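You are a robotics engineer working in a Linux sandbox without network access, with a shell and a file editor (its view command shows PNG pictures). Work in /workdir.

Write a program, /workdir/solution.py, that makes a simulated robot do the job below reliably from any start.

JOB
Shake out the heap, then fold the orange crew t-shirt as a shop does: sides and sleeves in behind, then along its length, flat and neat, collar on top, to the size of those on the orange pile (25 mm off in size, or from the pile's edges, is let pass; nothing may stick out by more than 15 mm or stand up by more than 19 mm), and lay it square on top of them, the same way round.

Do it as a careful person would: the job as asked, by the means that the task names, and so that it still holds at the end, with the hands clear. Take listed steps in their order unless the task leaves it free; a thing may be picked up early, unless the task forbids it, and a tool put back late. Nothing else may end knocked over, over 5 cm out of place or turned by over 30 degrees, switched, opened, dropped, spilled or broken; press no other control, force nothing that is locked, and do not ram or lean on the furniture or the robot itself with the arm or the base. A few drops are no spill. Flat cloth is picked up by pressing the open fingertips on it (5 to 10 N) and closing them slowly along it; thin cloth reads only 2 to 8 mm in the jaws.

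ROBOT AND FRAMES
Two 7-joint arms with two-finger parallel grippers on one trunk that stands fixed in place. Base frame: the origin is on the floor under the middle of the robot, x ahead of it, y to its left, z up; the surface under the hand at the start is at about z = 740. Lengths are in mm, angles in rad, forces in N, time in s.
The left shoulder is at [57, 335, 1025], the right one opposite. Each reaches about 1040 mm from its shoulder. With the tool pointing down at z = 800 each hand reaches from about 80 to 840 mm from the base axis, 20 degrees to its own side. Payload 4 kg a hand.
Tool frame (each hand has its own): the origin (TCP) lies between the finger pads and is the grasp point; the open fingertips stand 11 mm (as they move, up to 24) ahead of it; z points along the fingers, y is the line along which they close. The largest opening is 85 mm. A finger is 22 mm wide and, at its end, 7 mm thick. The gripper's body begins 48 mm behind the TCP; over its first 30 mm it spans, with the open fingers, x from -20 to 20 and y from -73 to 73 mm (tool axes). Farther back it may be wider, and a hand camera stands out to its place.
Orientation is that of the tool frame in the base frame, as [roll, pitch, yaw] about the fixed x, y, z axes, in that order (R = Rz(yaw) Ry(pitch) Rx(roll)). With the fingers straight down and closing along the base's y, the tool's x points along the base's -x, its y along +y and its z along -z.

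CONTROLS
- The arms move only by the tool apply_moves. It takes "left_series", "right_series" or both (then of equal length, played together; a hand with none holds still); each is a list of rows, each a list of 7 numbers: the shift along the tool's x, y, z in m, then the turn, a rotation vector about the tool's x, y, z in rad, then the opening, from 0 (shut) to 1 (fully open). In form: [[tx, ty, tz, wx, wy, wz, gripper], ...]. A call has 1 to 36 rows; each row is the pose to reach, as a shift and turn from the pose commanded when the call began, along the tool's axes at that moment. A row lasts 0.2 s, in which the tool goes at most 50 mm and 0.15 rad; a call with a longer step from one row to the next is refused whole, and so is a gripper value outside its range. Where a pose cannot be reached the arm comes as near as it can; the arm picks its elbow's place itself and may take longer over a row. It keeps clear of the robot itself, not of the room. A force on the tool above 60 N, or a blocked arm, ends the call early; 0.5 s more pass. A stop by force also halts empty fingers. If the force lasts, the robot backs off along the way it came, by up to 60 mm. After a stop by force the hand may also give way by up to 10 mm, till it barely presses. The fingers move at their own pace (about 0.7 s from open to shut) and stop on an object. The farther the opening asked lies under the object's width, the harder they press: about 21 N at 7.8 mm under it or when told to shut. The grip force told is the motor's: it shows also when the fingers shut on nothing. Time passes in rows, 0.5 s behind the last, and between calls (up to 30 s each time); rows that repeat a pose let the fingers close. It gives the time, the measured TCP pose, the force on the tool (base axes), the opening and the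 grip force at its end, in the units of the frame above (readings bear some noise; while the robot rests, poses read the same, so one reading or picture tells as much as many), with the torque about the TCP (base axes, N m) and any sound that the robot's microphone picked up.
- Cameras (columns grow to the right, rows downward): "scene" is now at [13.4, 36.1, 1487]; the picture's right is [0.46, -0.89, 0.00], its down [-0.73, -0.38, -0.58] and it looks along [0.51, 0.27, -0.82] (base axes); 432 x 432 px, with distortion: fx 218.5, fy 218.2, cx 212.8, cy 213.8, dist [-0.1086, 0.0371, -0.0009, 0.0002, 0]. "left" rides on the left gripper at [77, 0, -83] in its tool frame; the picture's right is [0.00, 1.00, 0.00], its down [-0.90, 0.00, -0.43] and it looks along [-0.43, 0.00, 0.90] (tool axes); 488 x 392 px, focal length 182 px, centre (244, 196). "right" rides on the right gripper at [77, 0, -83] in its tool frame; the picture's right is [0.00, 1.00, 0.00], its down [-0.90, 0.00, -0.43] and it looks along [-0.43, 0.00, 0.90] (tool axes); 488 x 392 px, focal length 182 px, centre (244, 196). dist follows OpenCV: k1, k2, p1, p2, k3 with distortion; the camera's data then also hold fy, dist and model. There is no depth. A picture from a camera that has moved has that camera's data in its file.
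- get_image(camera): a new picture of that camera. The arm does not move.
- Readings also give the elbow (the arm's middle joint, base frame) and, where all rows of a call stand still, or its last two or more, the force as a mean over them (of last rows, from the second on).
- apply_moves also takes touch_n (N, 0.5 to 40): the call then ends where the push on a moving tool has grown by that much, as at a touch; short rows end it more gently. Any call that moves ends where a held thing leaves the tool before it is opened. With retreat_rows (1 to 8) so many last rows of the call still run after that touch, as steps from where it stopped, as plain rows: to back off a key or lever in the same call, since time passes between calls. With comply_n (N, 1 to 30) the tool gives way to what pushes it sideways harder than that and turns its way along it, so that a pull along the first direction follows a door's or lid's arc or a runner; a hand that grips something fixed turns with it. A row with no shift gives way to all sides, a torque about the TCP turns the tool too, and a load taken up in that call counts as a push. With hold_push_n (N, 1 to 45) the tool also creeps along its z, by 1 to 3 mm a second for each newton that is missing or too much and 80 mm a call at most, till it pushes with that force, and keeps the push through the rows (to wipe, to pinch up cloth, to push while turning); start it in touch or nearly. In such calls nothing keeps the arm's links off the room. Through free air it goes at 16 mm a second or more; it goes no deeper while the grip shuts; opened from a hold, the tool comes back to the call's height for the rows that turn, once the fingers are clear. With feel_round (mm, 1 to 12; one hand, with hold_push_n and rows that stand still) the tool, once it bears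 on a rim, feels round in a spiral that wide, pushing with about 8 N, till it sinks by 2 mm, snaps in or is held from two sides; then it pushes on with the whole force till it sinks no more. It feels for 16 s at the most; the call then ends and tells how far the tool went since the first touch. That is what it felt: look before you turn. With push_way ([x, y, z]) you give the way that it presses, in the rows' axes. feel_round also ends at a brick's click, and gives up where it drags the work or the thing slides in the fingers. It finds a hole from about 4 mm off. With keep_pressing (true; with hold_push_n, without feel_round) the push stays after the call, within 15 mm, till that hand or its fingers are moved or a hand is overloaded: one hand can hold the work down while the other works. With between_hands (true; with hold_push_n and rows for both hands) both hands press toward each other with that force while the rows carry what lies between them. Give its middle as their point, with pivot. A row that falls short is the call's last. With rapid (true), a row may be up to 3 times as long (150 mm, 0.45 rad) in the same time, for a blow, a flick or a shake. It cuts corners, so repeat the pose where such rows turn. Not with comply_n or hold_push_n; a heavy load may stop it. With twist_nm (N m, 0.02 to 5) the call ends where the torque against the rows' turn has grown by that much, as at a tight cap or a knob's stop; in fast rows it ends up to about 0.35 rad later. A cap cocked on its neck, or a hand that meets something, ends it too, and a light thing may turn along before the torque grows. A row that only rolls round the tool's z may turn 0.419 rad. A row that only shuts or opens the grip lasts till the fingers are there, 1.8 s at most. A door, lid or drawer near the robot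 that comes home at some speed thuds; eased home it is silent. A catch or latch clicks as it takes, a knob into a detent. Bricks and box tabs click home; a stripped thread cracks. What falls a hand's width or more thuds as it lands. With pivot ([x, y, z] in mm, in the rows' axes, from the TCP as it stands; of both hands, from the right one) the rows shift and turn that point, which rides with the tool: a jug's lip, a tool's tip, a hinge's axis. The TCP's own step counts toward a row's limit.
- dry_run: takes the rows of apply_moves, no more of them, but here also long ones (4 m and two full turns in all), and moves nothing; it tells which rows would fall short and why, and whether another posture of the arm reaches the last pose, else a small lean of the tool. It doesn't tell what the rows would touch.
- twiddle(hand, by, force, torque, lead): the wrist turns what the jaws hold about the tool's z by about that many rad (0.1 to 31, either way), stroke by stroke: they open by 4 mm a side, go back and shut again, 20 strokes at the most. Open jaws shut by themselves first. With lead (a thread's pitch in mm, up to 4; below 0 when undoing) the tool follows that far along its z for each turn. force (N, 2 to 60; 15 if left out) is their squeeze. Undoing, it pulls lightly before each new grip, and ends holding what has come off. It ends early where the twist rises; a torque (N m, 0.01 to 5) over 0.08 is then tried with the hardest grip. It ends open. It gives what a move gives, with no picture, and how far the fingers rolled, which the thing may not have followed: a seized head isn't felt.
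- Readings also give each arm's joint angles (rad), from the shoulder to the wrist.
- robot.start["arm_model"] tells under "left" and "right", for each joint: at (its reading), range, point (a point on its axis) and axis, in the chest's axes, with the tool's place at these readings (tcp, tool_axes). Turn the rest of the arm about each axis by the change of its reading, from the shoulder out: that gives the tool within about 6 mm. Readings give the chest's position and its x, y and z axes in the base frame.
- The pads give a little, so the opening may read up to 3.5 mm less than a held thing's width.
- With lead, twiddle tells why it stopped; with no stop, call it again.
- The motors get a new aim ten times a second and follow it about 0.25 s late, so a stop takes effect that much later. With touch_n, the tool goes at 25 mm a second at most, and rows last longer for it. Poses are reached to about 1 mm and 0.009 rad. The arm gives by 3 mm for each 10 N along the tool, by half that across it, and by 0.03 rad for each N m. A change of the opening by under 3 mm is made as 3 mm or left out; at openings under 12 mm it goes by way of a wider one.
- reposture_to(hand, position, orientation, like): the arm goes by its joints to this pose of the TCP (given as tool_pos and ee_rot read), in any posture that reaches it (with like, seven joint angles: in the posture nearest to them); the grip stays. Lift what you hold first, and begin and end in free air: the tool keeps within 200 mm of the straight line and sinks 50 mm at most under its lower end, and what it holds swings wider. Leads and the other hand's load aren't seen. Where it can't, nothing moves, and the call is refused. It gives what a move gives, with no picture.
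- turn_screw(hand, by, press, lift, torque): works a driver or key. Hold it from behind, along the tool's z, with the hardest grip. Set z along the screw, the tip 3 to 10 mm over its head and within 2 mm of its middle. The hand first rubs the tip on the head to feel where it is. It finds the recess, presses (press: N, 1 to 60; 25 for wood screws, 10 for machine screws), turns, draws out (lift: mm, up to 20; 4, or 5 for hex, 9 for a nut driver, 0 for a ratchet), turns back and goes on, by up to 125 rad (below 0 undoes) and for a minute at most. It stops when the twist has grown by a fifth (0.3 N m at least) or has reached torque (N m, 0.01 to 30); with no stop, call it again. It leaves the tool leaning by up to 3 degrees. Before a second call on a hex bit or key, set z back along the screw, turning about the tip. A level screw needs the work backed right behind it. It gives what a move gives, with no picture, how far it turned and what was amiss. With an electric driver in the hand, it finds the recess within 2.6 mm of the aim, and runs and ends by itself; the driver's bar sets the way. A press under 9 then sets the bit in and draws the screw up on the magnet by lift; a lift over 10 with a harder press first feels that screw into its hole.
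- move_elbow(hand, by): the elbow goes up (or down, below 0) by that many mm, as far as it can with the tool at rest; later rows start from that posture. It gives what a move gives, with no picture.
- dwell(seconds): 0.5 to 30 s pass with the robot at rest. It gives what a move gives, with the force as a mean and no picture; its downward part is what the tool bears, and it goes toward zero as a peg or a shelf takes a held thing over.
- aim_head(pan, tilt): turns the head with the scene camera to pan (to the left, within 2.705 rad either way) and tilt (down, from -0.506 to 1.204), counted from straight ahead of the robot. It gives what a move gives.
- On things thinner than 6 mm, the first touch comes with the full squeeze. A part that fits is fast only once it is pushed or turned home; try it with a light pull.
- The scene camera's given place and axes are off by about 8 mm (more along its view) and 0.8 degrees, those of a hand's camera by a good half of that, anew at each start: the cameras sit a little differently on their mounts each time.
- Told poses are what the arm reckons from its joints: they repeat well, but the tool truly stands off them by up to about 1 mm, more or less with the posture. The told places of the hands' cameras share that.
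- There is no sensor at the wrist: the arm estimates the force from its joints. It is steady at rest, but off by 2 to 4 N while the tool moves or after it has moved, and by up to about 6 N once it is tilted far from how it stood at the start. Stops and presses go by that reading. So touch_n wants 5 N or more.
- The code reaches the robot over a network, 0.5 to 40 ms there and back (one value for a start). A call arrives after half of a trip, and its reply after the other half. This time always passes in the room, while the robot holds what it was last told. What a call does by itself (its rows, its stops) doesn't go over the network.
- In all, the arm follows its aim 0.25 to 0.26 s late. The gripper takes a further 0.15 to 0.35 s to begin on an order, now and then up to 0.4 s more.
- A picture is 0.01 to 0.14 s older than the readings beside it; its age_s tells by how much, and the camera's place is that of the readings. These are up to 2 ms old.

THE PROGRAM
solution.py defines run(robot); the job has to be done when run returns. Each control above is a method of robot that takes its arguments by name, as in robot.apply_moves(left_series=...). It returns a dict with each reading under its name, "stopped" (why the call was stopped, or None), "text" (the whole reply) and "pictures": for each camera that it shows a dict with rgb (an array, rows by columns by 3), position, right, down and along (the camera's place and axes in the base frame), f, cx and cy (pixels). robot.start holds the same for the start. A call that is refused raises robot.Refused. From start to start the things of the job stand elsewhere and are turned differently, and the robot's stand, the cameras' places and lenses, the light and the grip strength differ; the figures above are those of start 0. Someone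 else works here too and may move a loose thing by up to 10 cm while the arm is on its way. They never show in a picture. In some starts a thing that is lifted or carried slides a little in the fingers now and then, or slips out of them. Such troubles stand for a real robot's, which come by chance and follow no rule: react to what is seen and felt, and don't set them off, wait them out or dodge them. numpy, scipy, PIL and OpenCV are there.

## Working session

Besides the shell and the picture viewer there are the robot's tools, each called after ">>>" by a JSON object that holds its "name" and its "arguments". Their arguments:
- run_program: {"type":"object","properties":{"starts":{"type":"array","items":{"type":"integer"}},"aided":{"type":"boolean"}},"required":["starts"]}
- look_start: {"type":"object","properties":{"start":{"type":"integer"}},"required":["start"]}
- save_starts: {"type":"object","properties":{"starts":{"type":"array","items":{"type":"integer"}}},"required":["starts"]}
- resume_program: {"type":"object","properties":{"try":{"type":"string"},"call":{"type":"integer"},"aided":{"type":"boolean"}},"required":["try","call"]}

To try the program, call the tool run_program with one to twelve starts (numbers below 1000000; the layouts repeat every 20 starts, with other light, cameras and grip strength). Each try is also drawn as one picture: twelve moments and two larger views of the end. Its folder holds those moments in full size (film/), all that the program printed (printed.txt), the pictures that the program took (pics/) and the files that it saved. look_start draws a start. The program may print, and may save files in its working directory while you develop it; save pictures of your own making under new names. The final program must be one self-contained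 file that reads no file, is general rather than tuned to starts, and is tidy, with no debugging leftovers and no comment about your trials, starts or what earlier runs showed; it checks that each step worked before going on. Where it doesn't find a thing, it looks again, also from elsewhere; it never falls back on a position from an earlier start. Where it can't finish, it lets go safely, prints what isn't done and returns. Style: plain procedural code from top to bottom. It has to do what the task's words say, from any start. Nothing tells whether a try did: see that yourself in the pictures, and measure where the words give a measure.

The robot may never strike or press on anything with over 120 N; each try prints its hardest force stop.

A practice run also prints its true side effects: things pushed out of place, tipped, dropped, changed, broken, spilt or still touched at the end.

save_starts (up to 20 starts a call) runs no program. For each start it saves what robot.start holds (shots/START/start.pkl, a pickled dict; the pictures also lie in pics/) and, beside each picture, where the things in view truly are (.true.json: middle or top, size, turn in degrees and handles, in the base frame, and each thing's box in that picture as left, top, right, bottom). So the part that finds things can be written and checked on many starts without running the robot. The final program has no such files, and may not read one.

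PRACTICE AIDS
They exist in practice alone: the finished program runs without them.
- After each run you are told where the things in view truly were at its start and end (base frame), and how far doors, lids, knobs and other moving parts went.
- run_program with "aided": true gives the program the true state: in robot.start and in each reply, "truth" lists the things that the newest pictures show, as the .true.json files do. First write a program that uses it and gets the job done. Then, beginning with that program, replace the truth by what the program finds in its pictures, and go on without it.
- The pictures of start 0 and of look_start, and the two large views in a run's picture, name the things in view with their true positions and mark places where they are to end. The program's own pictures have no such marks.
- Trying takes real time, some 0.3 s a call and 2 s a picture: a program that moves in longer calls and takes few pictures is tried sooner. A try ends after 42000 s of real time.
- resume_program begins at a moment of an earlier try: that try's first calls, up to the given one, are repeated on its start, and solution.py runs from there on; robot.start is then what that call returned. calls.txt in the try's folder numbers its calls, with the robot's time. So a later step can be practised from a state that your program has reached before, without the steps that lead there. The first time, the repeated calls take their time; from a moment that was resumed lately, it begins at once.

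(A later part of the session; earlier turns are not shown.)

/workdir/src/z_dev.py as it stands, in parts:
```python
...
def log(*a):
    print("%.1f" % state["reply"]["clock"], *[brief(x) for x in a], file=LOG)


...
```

View /workdir/view/ov.png

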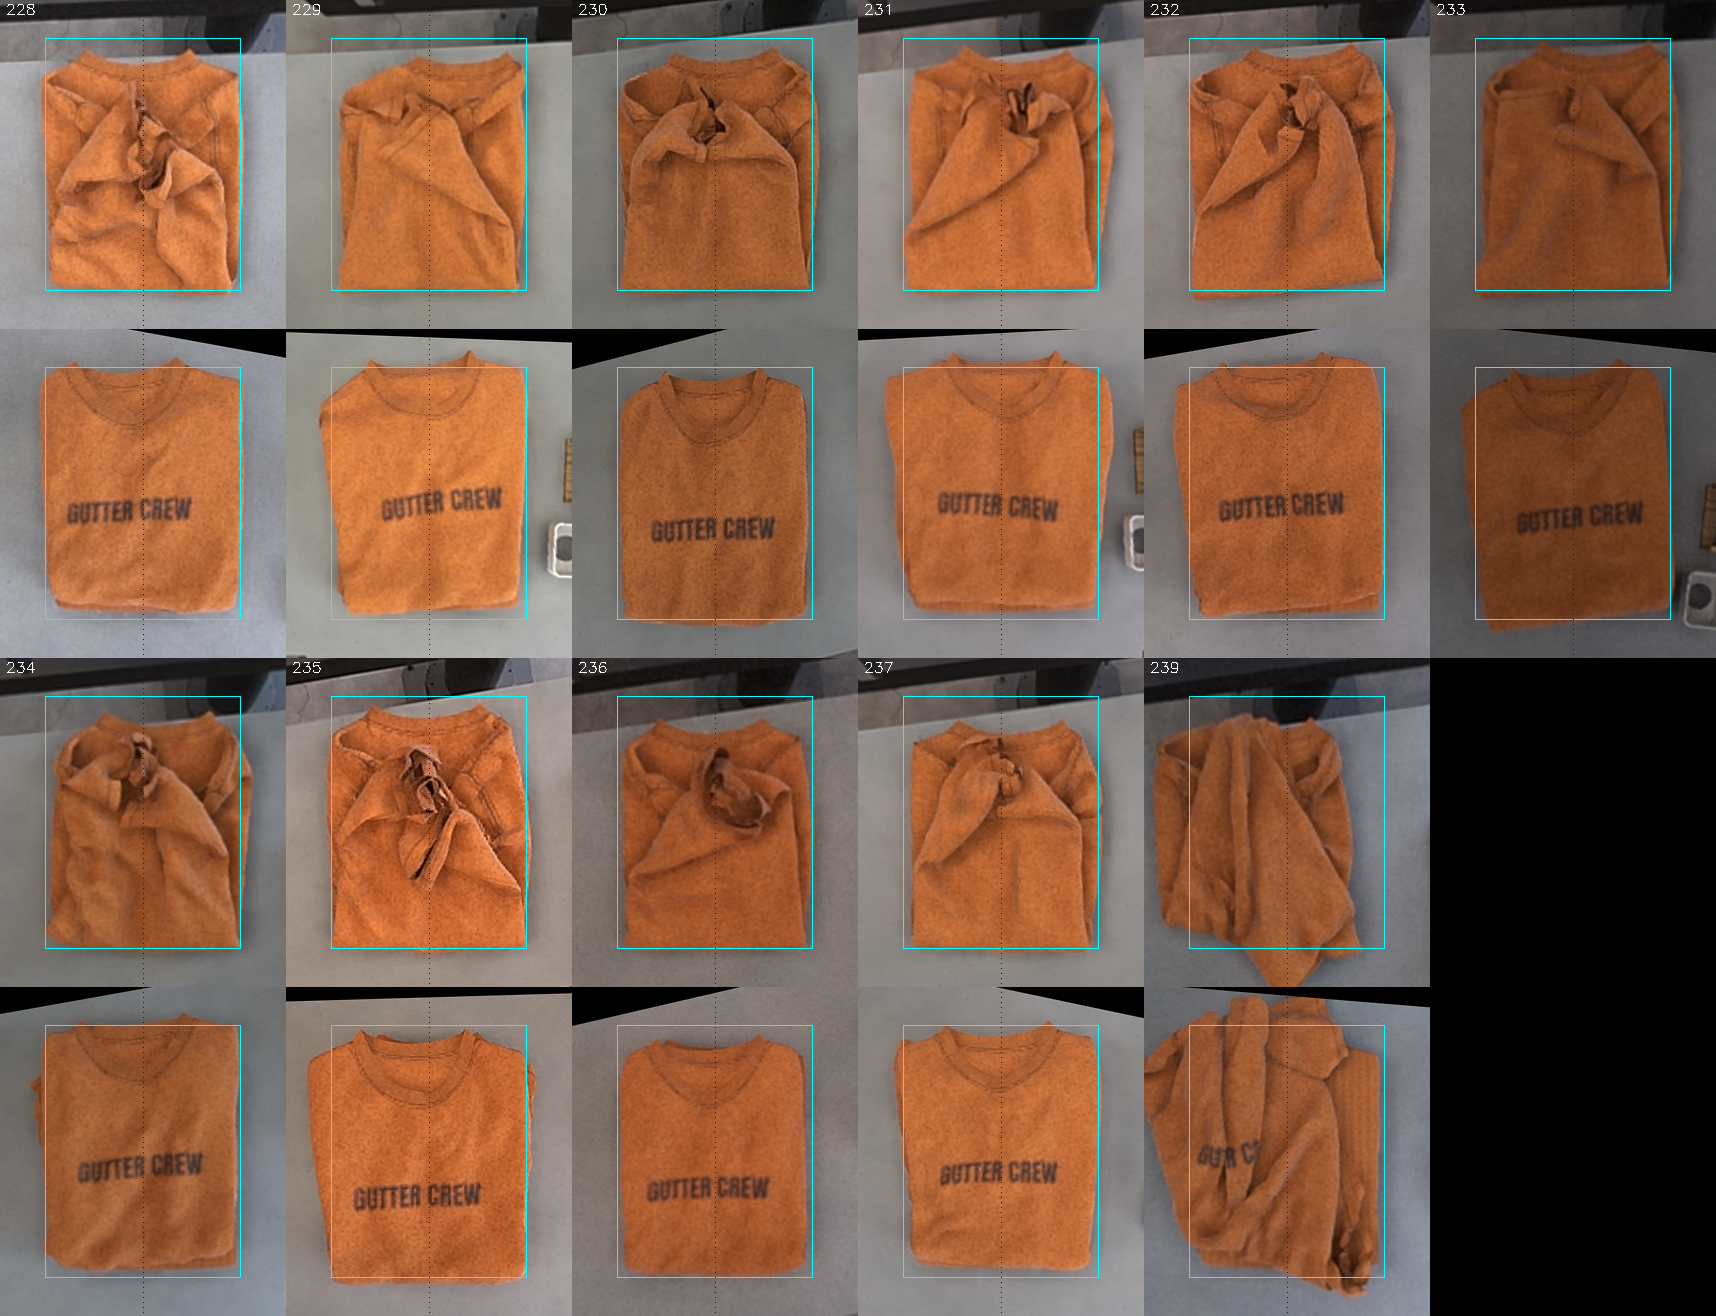

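```bash
cd /workdir && cat tools/truth.py; cat > tools/lays.py <<'EOF'
"""lays.py DIRS: true corners at each picture from the lift on, in the pile's frame"""
import sys,re,numpy as np
for d in sys.argv[1:]:
    L=open(d+'/log.txt').read()
    if ' drag ' not in L: continue
    v=list(map(float,re.findall(r' pile \{origin=\[(.*?),(.*?)\] angle=(\S+) size=\[(.*?),(.*?)\]',L)[-1])); o=np.array(v[:2]); a=v[2]; R=np.array([[np.cos(a),-np.sin(a)],[np.sin(a),np.cos(a)]])
    print('==',d[-3:],re.findall(r' packet (.*)',L)[-1])
    last=None
    for l in L[L.rfind(' drag '):].split('\n'):
        if re.match(r'\S+ (drift|askew|pile sides)',l): print('     ',l[:150])
        if ' pic ' in l and 'neck=' in l:
            g=lambda k: np.array(eval(re.search(r'\b'+k+r'=(\[\[.*?\]\]|\[.*?\]|\d+)',l)[1]),float)
            f=lambda p: np.round((p[...,:2]-o)@R).astype(int).tolist()
            c=np.array(f(g('corners'))); c=c[np.lexsort((c[:,1]<0,c[:,0]>0))]
            s='near %s far %s W %d mid %d neck %s hem %s top %d'%(c[:2].tolist(),c[2:].tolist(),c[2,1]-c[3,1],(c[2,1]+c[3,1])/2,f(g('neck')),f(g('own_corners'))[:2],g('top_z'))
            if not last or float(l.split()[0])-last>6: print(l.split()[0],s)
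            last=float(l.split()[0])
EOF
grep " pic " runs/019_start231/log.txt | tail -1 | cut -c1-700
```

```text
"""truth.py DIRS: true end state in the frame of the pile's top shirt (aided runs)"""
import sys,re,numpy as np
for d in sys.argv[1:]:
    L=open(d+'/log.txt').read().split('\n')
    T=[l for l in L if 'top_z=' in l and 'size=[286' in l and 'corners' in l]
    E=[l for l in L if ' END ' in l]
    if not T or not E: print(d[-3:],'no end'); continue
    l=T[-1]
    g=lambda k:np.array(eval(re.search(r'[{ ]'+k+r'=(\[\[.*?\]\]|\[.*?\]|[-\d.]+)',l).group(1)),float)
    b=np.array(re.search(r'centre=\[([-\d.]+),([-\d.]+),[-\d.]+\] size=\[286,372,20\] yaw=([-\d.]+)',l).groups(),float)
    a=np.radians(b[2]+90); R=np.array([[np.cos(a),-np.sin(a)],[np.sin(a),np.cos(a)]])
    f=lambda p:((p[...,:2]-b[:2])@R).round().astype(int).tolist()
    P=[x for x in L if ' packet ' in x]
    tops=[int(x) for x in re.findall(r'[{ ]top_z=(\d+)','\n'.join(T))]
    print(d[-3:],'L',P[-1].split()[-1] if P else '', 'top',list(dict.fromkeys(tops[-8:])),'c',f(g('centre')),'neck',f(g('neck')),'corners',f(g('corners')),'own',f(g('own_corners')),E[-1].split(' ',1)[1])
185.8   pic right {centre=[636,-312,789] corners=[[463,-442,796],[782,-473,794],[799,-158,781],[472,-191,793]] top_z=811 own_corners=[[780,-167,764],[758,-477,786],[714,-392,786],[756,-284,785]] lies_open=0.32 neck=[818,-331,771]} {centre=[535,-625,776] size=[56,56,72] yaw=90 tilt=0 foot_top_z=[740,812]} {centre=[665,-642,784] size=[6.00,88,72] yaw=-90 tilt=0 foot_top_z=[748,820]} {centre=[540,-535,761] size=[58,81,43] yaw=-90 tilt=0 foot_top_z=[740,783]} {centre=[665,-600,784] size=[6.00,88,72] yaw=-90 tilt=0 foot_top_z=[748,820]} {centre=[665,-558,784] size=[6.00,88,72] yaw=-90 tilt=0 foot_top_z=[748,820]} {centre=[690,-860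,803] size=[304,98,27] yaw=-90 tilt=0 foot_top_z=[790,817]} {centre
```

```bash
cd /workdir && python3 tools/lays.py runs/019_start22? runs/019_start23[0-7]; for d in runs/019_start23[0-7]; do grep -o "centre=\[[-0-9,]*\] size=\[286,372,20\] yaw=[-0-9]*" $d/log.txt | tail -2 | tr '\n' ' '; grep " pile {" $d/log.txt | tail -1; done
```

```text
== 228 [-130,130] [-134,139] {left=333 right=326} 336
144.1 near [[-143, 114], [-159, -128]] far [[171, 141], [162, -148]] W 289 mid -3 neck [180, 22] hem [[181, 99], [120, -71]] top 832
      144.1 pile sides [[nan,nan,nan,nan,nan,nan,nan,nan,nan,nan,nan],[10,10,10,10,10,9,8,7.29,6.33,5.95,6.34]]
      144.1 drift [nan,17] [nan,7.10] 273 337
      144.1 askew -5.33 {half=63 stagger=5.98}
152.0 near [[-148, 120], [-162, -131]] far [[171, 141], [163, -149]] W 290 mid -4 neck [179, 22] hem [[181, 99], [120, -71]] top 827
163.9 near [[-146, 124], [-162, -131]] far [[171, 141], [163, -148]] W 289 mid -3 neck [178, 23] hem [[180, 99], [121, -71]] top 824
== 229 [-118,130] [-127,126] {left=345 right=341} 329
145.1 near [[-156, 113], [-162, -118]] far [[151, 134], [178, -154]] W 288 mid -10 neck [195, -19] hem [[128, 50], [101, -78]] top 826
      145.1 pile sides [[nan,nan,nan,nan,nan,nan,nan,nan,nan,nan,nan],[28,29,29,29,30,31,31,31,31,31,31]]
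      145.1 drift [nan,23] [nan,11] 252 369
      145.1 askew -19 {half=83 stagger=2.47}
152.8 near [[-162, 113], [-150, -123]] far [[145, 144], [183, -154]] W 298 mid -5 neck [196, -6] hem [[126, 59], [115, -77]] top 826
      152.8 pile sides [[nan,nan,nan,nan,nan,nan,nan,nan,nan,nan,nan],[27,28,28,29,29,30,30,30,30,30,30]]
      152.8 drift [nan,21] [nan,10] 252 369
      152.8 askew -17 {half=83 stagger=-4.32}
159.9 near [[-169, 113], [-144, -123]] far [[134, 159], [189, -136]] W 295 mid 11 neck [196, 13] hem [[121, 67], [122, -76]] top 825
      159.9 pile sides [[nan,nan,nan,nan,nan,nan,nan,nan,nan,nan,23],[23,23,23,23,23,24,24,24,24,24,24]]
      159.9 drift [nan,15] [nan,4.06] 252 369
      159.9 askew -11 {half=83 stagger=-11}
167.7 near [[-179, 114], [-151, -126]] far [[134, 159], [190, -136]] W 295 mid 11 neck [196, 13] hem [[121, 67], [122, -76]] top 816
182.4 near [[-175, 116], [-150, -127]] far [[134, 159], [190, -136]] W 295 mid 11 neck [195, 12] hem [[121, 67], [124, -76]] top 814
198.9 near [[-176, 116], [-150, -127]] far [[134, 158], [190, -136]] W 294 mid 11 neck [195, 12] hem [[121, 67], [124, -76]] top 813
== 230 [-125,135] [-136,137] {left=328 right=336} 338
138.6 near [[-150, 115], [-150, -124]] far [[169, 110], [170, -127]] W 237 mid -8 neck [182, 2] hem [[134, 61], [111, -58]] top 831
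      138.6 pile sides [[nan,nan,nan,nan,nan,nan,nan,nan,nan,nan,nan],[nan,nan,nan,3.29,3.91,4.07,4.08,4.12,3.98,3.89,3.73]]
      138.6 drift [nan,1.20] [nan,-3.51] 273 81
      138.6 askew 6.23 {half=62 stagger=-2.85}
145.4 near [[-173, 121], [-166, -131]] far [[140, 131], [165, -121]] W 252 mid 5 neck [175, 3] hem [[135, 61], [110, -59]] top 823
156.8 near [[-172, 120], [-165, -131]] far [[140, 130], [166, -123]] W 253 mid 3 neck [175, 3] hem [[133, 61], [119, -59]] top 822
170.7 near [[-171, 129], [-165, -131]] far [[141, 132], [166, -123]] W 255 mid 4 neck [176, 4] hem [[132, 62], [119, -59]] top 816
== 231 [-122,141] [-140,138] {left=327 right=335} 340
130.3 near [[-152, 127], [-148, -127]] far [[148, 172], [176, -129]] W 301 mid 21 neck [187, 19] hem [[141, 143], [150, -104]] top 821
      130.3 pile sides [[41,43,45,47,47,45,42,39,35,33,32],[65,65,63,64,69,2.89,3.23,3.63,4.27,4.57,4.67]]
      130.3 drift [29,10] [42,0.00] 279 323
      130.3 askew 21 {half=86 stagger=-5.56}
137.4 near [[-143, 128], [-155, -127]] far [[155, 171], [169, -141]] W 312 mid 15 neck [191, 4] hem [[142, 155], [145, -146]] top 818
      137.4 pile sides [[44,46,47,48,48,49,50,51,50,46,42],[64,63,62,64,69,20,21,21,22,22,22]]
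      137.4 drift [35,27] [47,17] 279 323
      137.4 askew 15 {half=86 stagger=2.30}
144.7 near [[-137, 129], [-160, -128]] far [[167, 164], [162, -152]] W 316 mid 6 neck [192, -8] hem [[148, 154], [138, -156]] top 818
      144.7 pile sides [[40,42,44,46,48,49,50,51,51,48,42],[64,64,62,64,69,28,29,29,29,29,30]]
      144.7 drift [35,35] [48,25] 279 323
      144.7 askew 11 {half=86 stagger=7.98}
155.1 near [[-160, 117], [-162, -130]] far [[167, 164], [162, -152]] W 316 mid 6 neck [192, -8] hem [[148, 154], [139, -156]] top 815
167.3 near [[-158, 117], [-159, -131]] far [[167, 164], [162, -152]] W 316 mid 6 neck [192, -8] hem [[148, 154], [138, -156]] top 815
180.7 near [[-159, 118], [-158, -133]] far [[167, 164], [162, -152]] W 316 mid 6 neck [192, -8] hem [[148, 154], [138, -157]] top 811
== 232 [-128,138] [-140,142] {left=315 right=329} 344
144.4 near [[-175, 110], [-139, -134]] far [[156, 157], [187, -117]] W 274 mid 20 neck [178, 16] hem [[118, 85], [121, -80]] top 830
      144.4 pile sides [[3.58,4.77,5.95,7.61,9,11,12,14,15,15,16],[9,9,9,9,9,9,9,9,9,9,10]]
      144.4 drift [17,-1.34] [17,-6.42] 282 94
      144.4 askew 13 {half=65 stagger=-6.25}
152.9 near [[-171, 110], [-147, -133]] far [[156, 157], [179, -129]] W 286 mid 14 neck [182, 14] hem [[124, 73], [127, -101]] top 824
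      152.9 pile sides [[6.94,8,10,11,13,15,17,18,18,19,19],[15,15,15,15,15,14,14,14,14,14,14]]
      152.9 drift [21,3.91] [21,-1.16] 282 94
      152.9 askew 11 {half=65 stagger=-2.72}
161.3 near [[-177, 112], [-144, -134]] far [[156, 157], [180, -130]] W 287 mid 13 neck [182, 14] hem [[124, 73], [127, -101]] top 824
173.8 near [[-176, 112], [-142, -134]] far [[156, 157], [179, -129]] W 286 mid 14 neck [182, 14] hem [[125, 73], [127, -101]] top 819
187.2 near [[-174, 115], [-142, -134]] far [[155, 157], [179, -129]] W 286 mid 14 neck [182, 15] hem [[125, 74], [127, -101]] top 819
== 233 [-128,145] [-135,135] {left=326 right=337} 350
143.7 near [[-169, 122], [-153, -130]] far [[128, 156], [179, -115]] W 271 mid 20 neck [173, 8] hem [[89, 53], [145, -46]] top 826
      143.7 pile sides [[nan,nan,nan,nan,nan,nan,nan,nan,nan,23,22],[14,13,12,11,11,10,9,8,7.88,7.60,7.59]]
      143.7 drift [nan,7.29] [nan,-5.01] 270 423
      143.7 askew 3.90 {half=86 stagger=-6.14}
152.4 near [[-192, 118], [-161, -135]] far [[128, 156], [179, -115]] W 271 mid 20 neck [173, 7] hem [[90, 52], [145, -46]] top 821
167.2 near [[-191, 118], [-160, -135]] far [[129, 157], [177, -116]] W 273 mid 20 neck [173, 7] hem [[87, 53], [145, -46]] top 815
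178.7 near [[-191, 118], [-160, -136]] far [[129, 157], [177, -116]] W 273 mid 20 neck [173, 7] hem [[87, 52], [145, -46]] top 815
== 234 [-126,143] [-139,127] {left=328 right=324} 331
146.9 near [[-143, 121], [-144, -124]] far [[160, 129], [171, -140]] W 269 mid -5 neck [176, 12] hem [[133, 116], [139, -78]] top 834
      146.9 pile sides [[nan,nan,nan,nan,nan,nan,nan,nan,nan,nan,nan],[nan,nan,nan,nan,9,10,10,10,10,10,10]]
      146.9 drift [nan,0.79] [nan,-4.55] 266 107
      146.9 askew 1.83 {half=64 stagger=0.10}
154.2 near [[-157, 131], [-149, -130]] far [[160, 129], [169, -141]] W 270 mid -6 neck [175, 10] hem [[132, 116], [139, -78]] top 817
168.7 near [[-155, 133], [-148, -131]] far [[150, 136], [169, -141]] W 277 mid -2 neck [175, 10] hem [[133, 116], [139, -78]] top 816
178.8 near [[-154, 134], [-146, -129]] far [[150, 136], [173, -135]] W 271 mid 0 neck [175, 10] hem [[133, 116], [138, -79]] top 814
== 235 [-134,134] [-130,142] {left=328 right=328} 341
130.8 near [[-145, 129], [-154, -123]] far [[131, 168], [153, -120]] W 288 mid 24 neck [162, 14] hem [[153, 102], [117, -136]] top 829
      130.8 pile sides [[nan,nan,nan,nan,nan,nan,nan,nan,nan,nan,nan],[1.30,1.91,2.48,2.52,2.57,2.38,1.78,0.57,-0.07,-0.35,-0.36]]
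      130.8 drift [nan,17] [nan,9] 272 218
      130.8 askew -13 {half=90 stagger=4.71}
140.3 near [[-153, 128], [-148, -123]] far [[130, 174], [153, -113]] W 287 mid 30 neck [163, 29] hem [[145, 114], [132, -130]] top 829
      140.3 pile sides [[nan,nan,nan,nan,nan,nan,nan,nan,nan,nan,nan],[-1.56,-1.86,-1.98,-2.47,-3.17,-3.83,-3.89,-3.56,-1.58,0.52,0.70]]
      140.3 drift [nan,13] [nan,5.23] 272 218
      140.3 askew -9 {half=90 stagger=-0.27}
146.8 near [[-179, 137], [-176, -126]] far [[129, 170], [126, -140]] W 310 mid 15 neck [156, 26] hem [[144, 113], [132, -130]] top 818
160.2 near [[-179, 137], [-175, -128]] far [[123, 176], [125, -141]] W 317 mid 17 neck [157, 26] hem [[144, 113], [131, -130]] top 815
173.3 near [[-180, 137], [-174, -129]] far [[123, 176], [123, -142]] W 318 mid 17 neck [157, 26] hem [[144, 113], [128, -132]] top 815
== 236 [-125,126] [-125,133] {left=339 right=343} 323
142.7 near [[-136, 121], [-145, -120]] far [[147, 131], [156, -128]] W 259 mid 1 neck [162, 8] hem [[159, 74], [154, -57]] top 831
      142.7 pile sides [[nan,nan,nan,nan,nan,nan,nan,nan,nan,nan,nan],[nan,nan,nan,9,9,9,8,8.00,7.55,7.16,6.81]]
      142.7 drift [nan,1.97] [nan,-4.33] 258 153
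      142.7 askew 0.39 {half=61 stagger=1.25}
148.8 near [[-165, 118], [-161, -126]] far [[147, 130], [156, -125]] W 255 mid 2 neck [160, 10] hem [[160, 75], [155, -57]] top 826
162.2 near [[-164, 123], [-160, -126]] far [[145, 131], [155, -124]] W 255 mid 3 neck [160, 11] hem [[159, 75], [155, -57]] top 816
174.5 near [[-161, 127], [-159, -125]] far [[145, 131], [155, -123]] W 254 mid 4 neck [160, 11] hem [[159, 75], [155, -57]] top 814
== 237 [-121,129] [-126,132] {left=348 right=345} 318
139.4 near [[-146, 127], [-148, -123]] far [[153, 166], [168, -134]] W 300 mid 16 neck [175, 13] hem [[165, 149], [131, -100]] top 829
      139.4 pile sides [[36,39,39,41,43,45,45,47,48,50,51],[4.26,4.18,3.88,3.11,2.17,1.17,1.33,1.96,2.30,2.55,2.50]]
      139.4 drift [15,15] [32,3.64] 258 389
      139.4 askew 14 {half=83 stagger=3.50}
146.7 near [[-141, 127], [-153, -123]] far [[162, 163], [171, -132]] W 295 mid 15 neck [177, 4] hem [[172, 145], [131, -95]] top 829
      146.7 pile sides [[32,32,32,33,35,37,38,39,41,44,45],[6.17,6.44,6.91,7.10,7.20,7.26,7.54,7.34,7.52,7.31,7.22]]
      146.7 drift [7.14,20] [24,8] 258 389
      146.7 askew 7.96 {half=83 stagger=9}
158.6 near [[-149, 126], [-167, -119]] far [[162, 162], [172, -132]] W 294 mid 15 neck [177, 4] hem [[173, 144], [131, -95]] top 820
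170.9 near [[-149, 126], [-165, -119]] far [[162, 162], [171, -130]] W 292 mid 16 neck [177, 5] hem [[173, 145], [129, -93]] top 820
184.2 near [[-150, 128], [-165, -119]] far [[162, 162], [171, -130]] W 292 mid 16 neck [177, 5] hem [[173, 145], [128, -93]] top 814
centre=[545,-185,769] size=[286,372,20] yaw=-103 centre=[560,-180,749] size=[286,372,20] yaw=-106 117.8 pile {origin=[539,-180] angle=-0.25 size=[347,267] top=779}
centre=[624,-318,769] size=[286,372,20] yaw=-92 centre=[641,-317,749] size=[286,372,20] yaw=-94 107.1 pile {origin=[626,-315] angle=-0.04 size=[349,273] top=779}
centre=[746,-200,769] size=[286,372,20] yaw=-100 centre=[762,-199,749] size=[286,372,20] yaw=-102 122.6 pile {origin=[751,-194] angle=-0.17 size=[353,274] top=779}
centre=[677,-324,769] size=[286,372,20] yaw=-83 centre=[692,-311,749] size=[286,372,20] yaw=-86 119.3 pile {origin=[674,-322] angle=0.11 size=[350,272] top=779}
centre=[570,-187,769] size=[286,372,20] yaw=-100 centre=[586,-186,749] size=[286,372,20] yaw=-102 117.9 pile {origin=[578,-182] angle=-0.18 size=[351,272] top=779}
centre=[530,-202,769] size=[286,372,20] yaw=-91 centre=[547,-200,749] size=[286,372,20] yaw=-94 111.0 pile {origin=[527,-206] angle=-0.03 size=[361,279] top=779}
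centre=[555,-248,769] size=[286,372,20] yaw=-102 centre=[570,-244,749] size=[286,372,20] yaw=-105 122.7 pile {origin=[547,-244] angle=-0.23 size=[345,266] top=779}
centre=[576,-252,769] size=[286,372,20] yaw=-78 centre=[589,-239,749] size=[286,372,20] yaw=-81 118.9 pile {origin=[572,-254] angle=0.21 size=[343,265] top=779}
```

```bash
cd /workdir && python3 tools/pileedge.py pe 1 runs/019_start22? runs/019_start23[0-7]
```

```text
228 | nan nan nan nan nan nan nan nan nan nan nan nan |  10  10  10  10  10   9   8   7   6   7   8   8
229 | nan nan nan nan nan nan nan nan nan nan  15  13 |  27  27  28  29  30  30  31  31  31  31  30  31
230 | nan nan nan nan nan nan nan nan nan nan   4   3 | nan nan nan nan   4   4   4   4   4   4   3   2
231 |  40  41  44  47  47  45  41  37  34  33  34  36 |   3   3   3   3   3   2   3   3   4   4   4   5
232 |   2   4   5   7   9  11  13  14  15  16  16  16 |   9   9   8   8   9   9   9   9   9  10   9   6
233 | nan nan nan nan nan nan nan nan nan  22  20  19 |  15  15  14  12  12  11  10   9   8   8   8   7
234 | nan nan nan nan nan nan nan nan nan nan nan nan | nan nan nan nan nan   9  10  10  10  10   9   8
235 | nan nan nan nan nan nan nan nan nan nan nan  35 |   1   2   3   3   3   3   2   1   0   0  -4  -7
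236 | nan nan nan nan nan nan nan nan nan nan nan nan | nan nan nan nan   9   9   8   8   7   6   6   5
237 |  34  35  38  39  41  44  45  46  48  50  51  52 |   5   5   5   4   3   2   2   3   4   4   3   1
```

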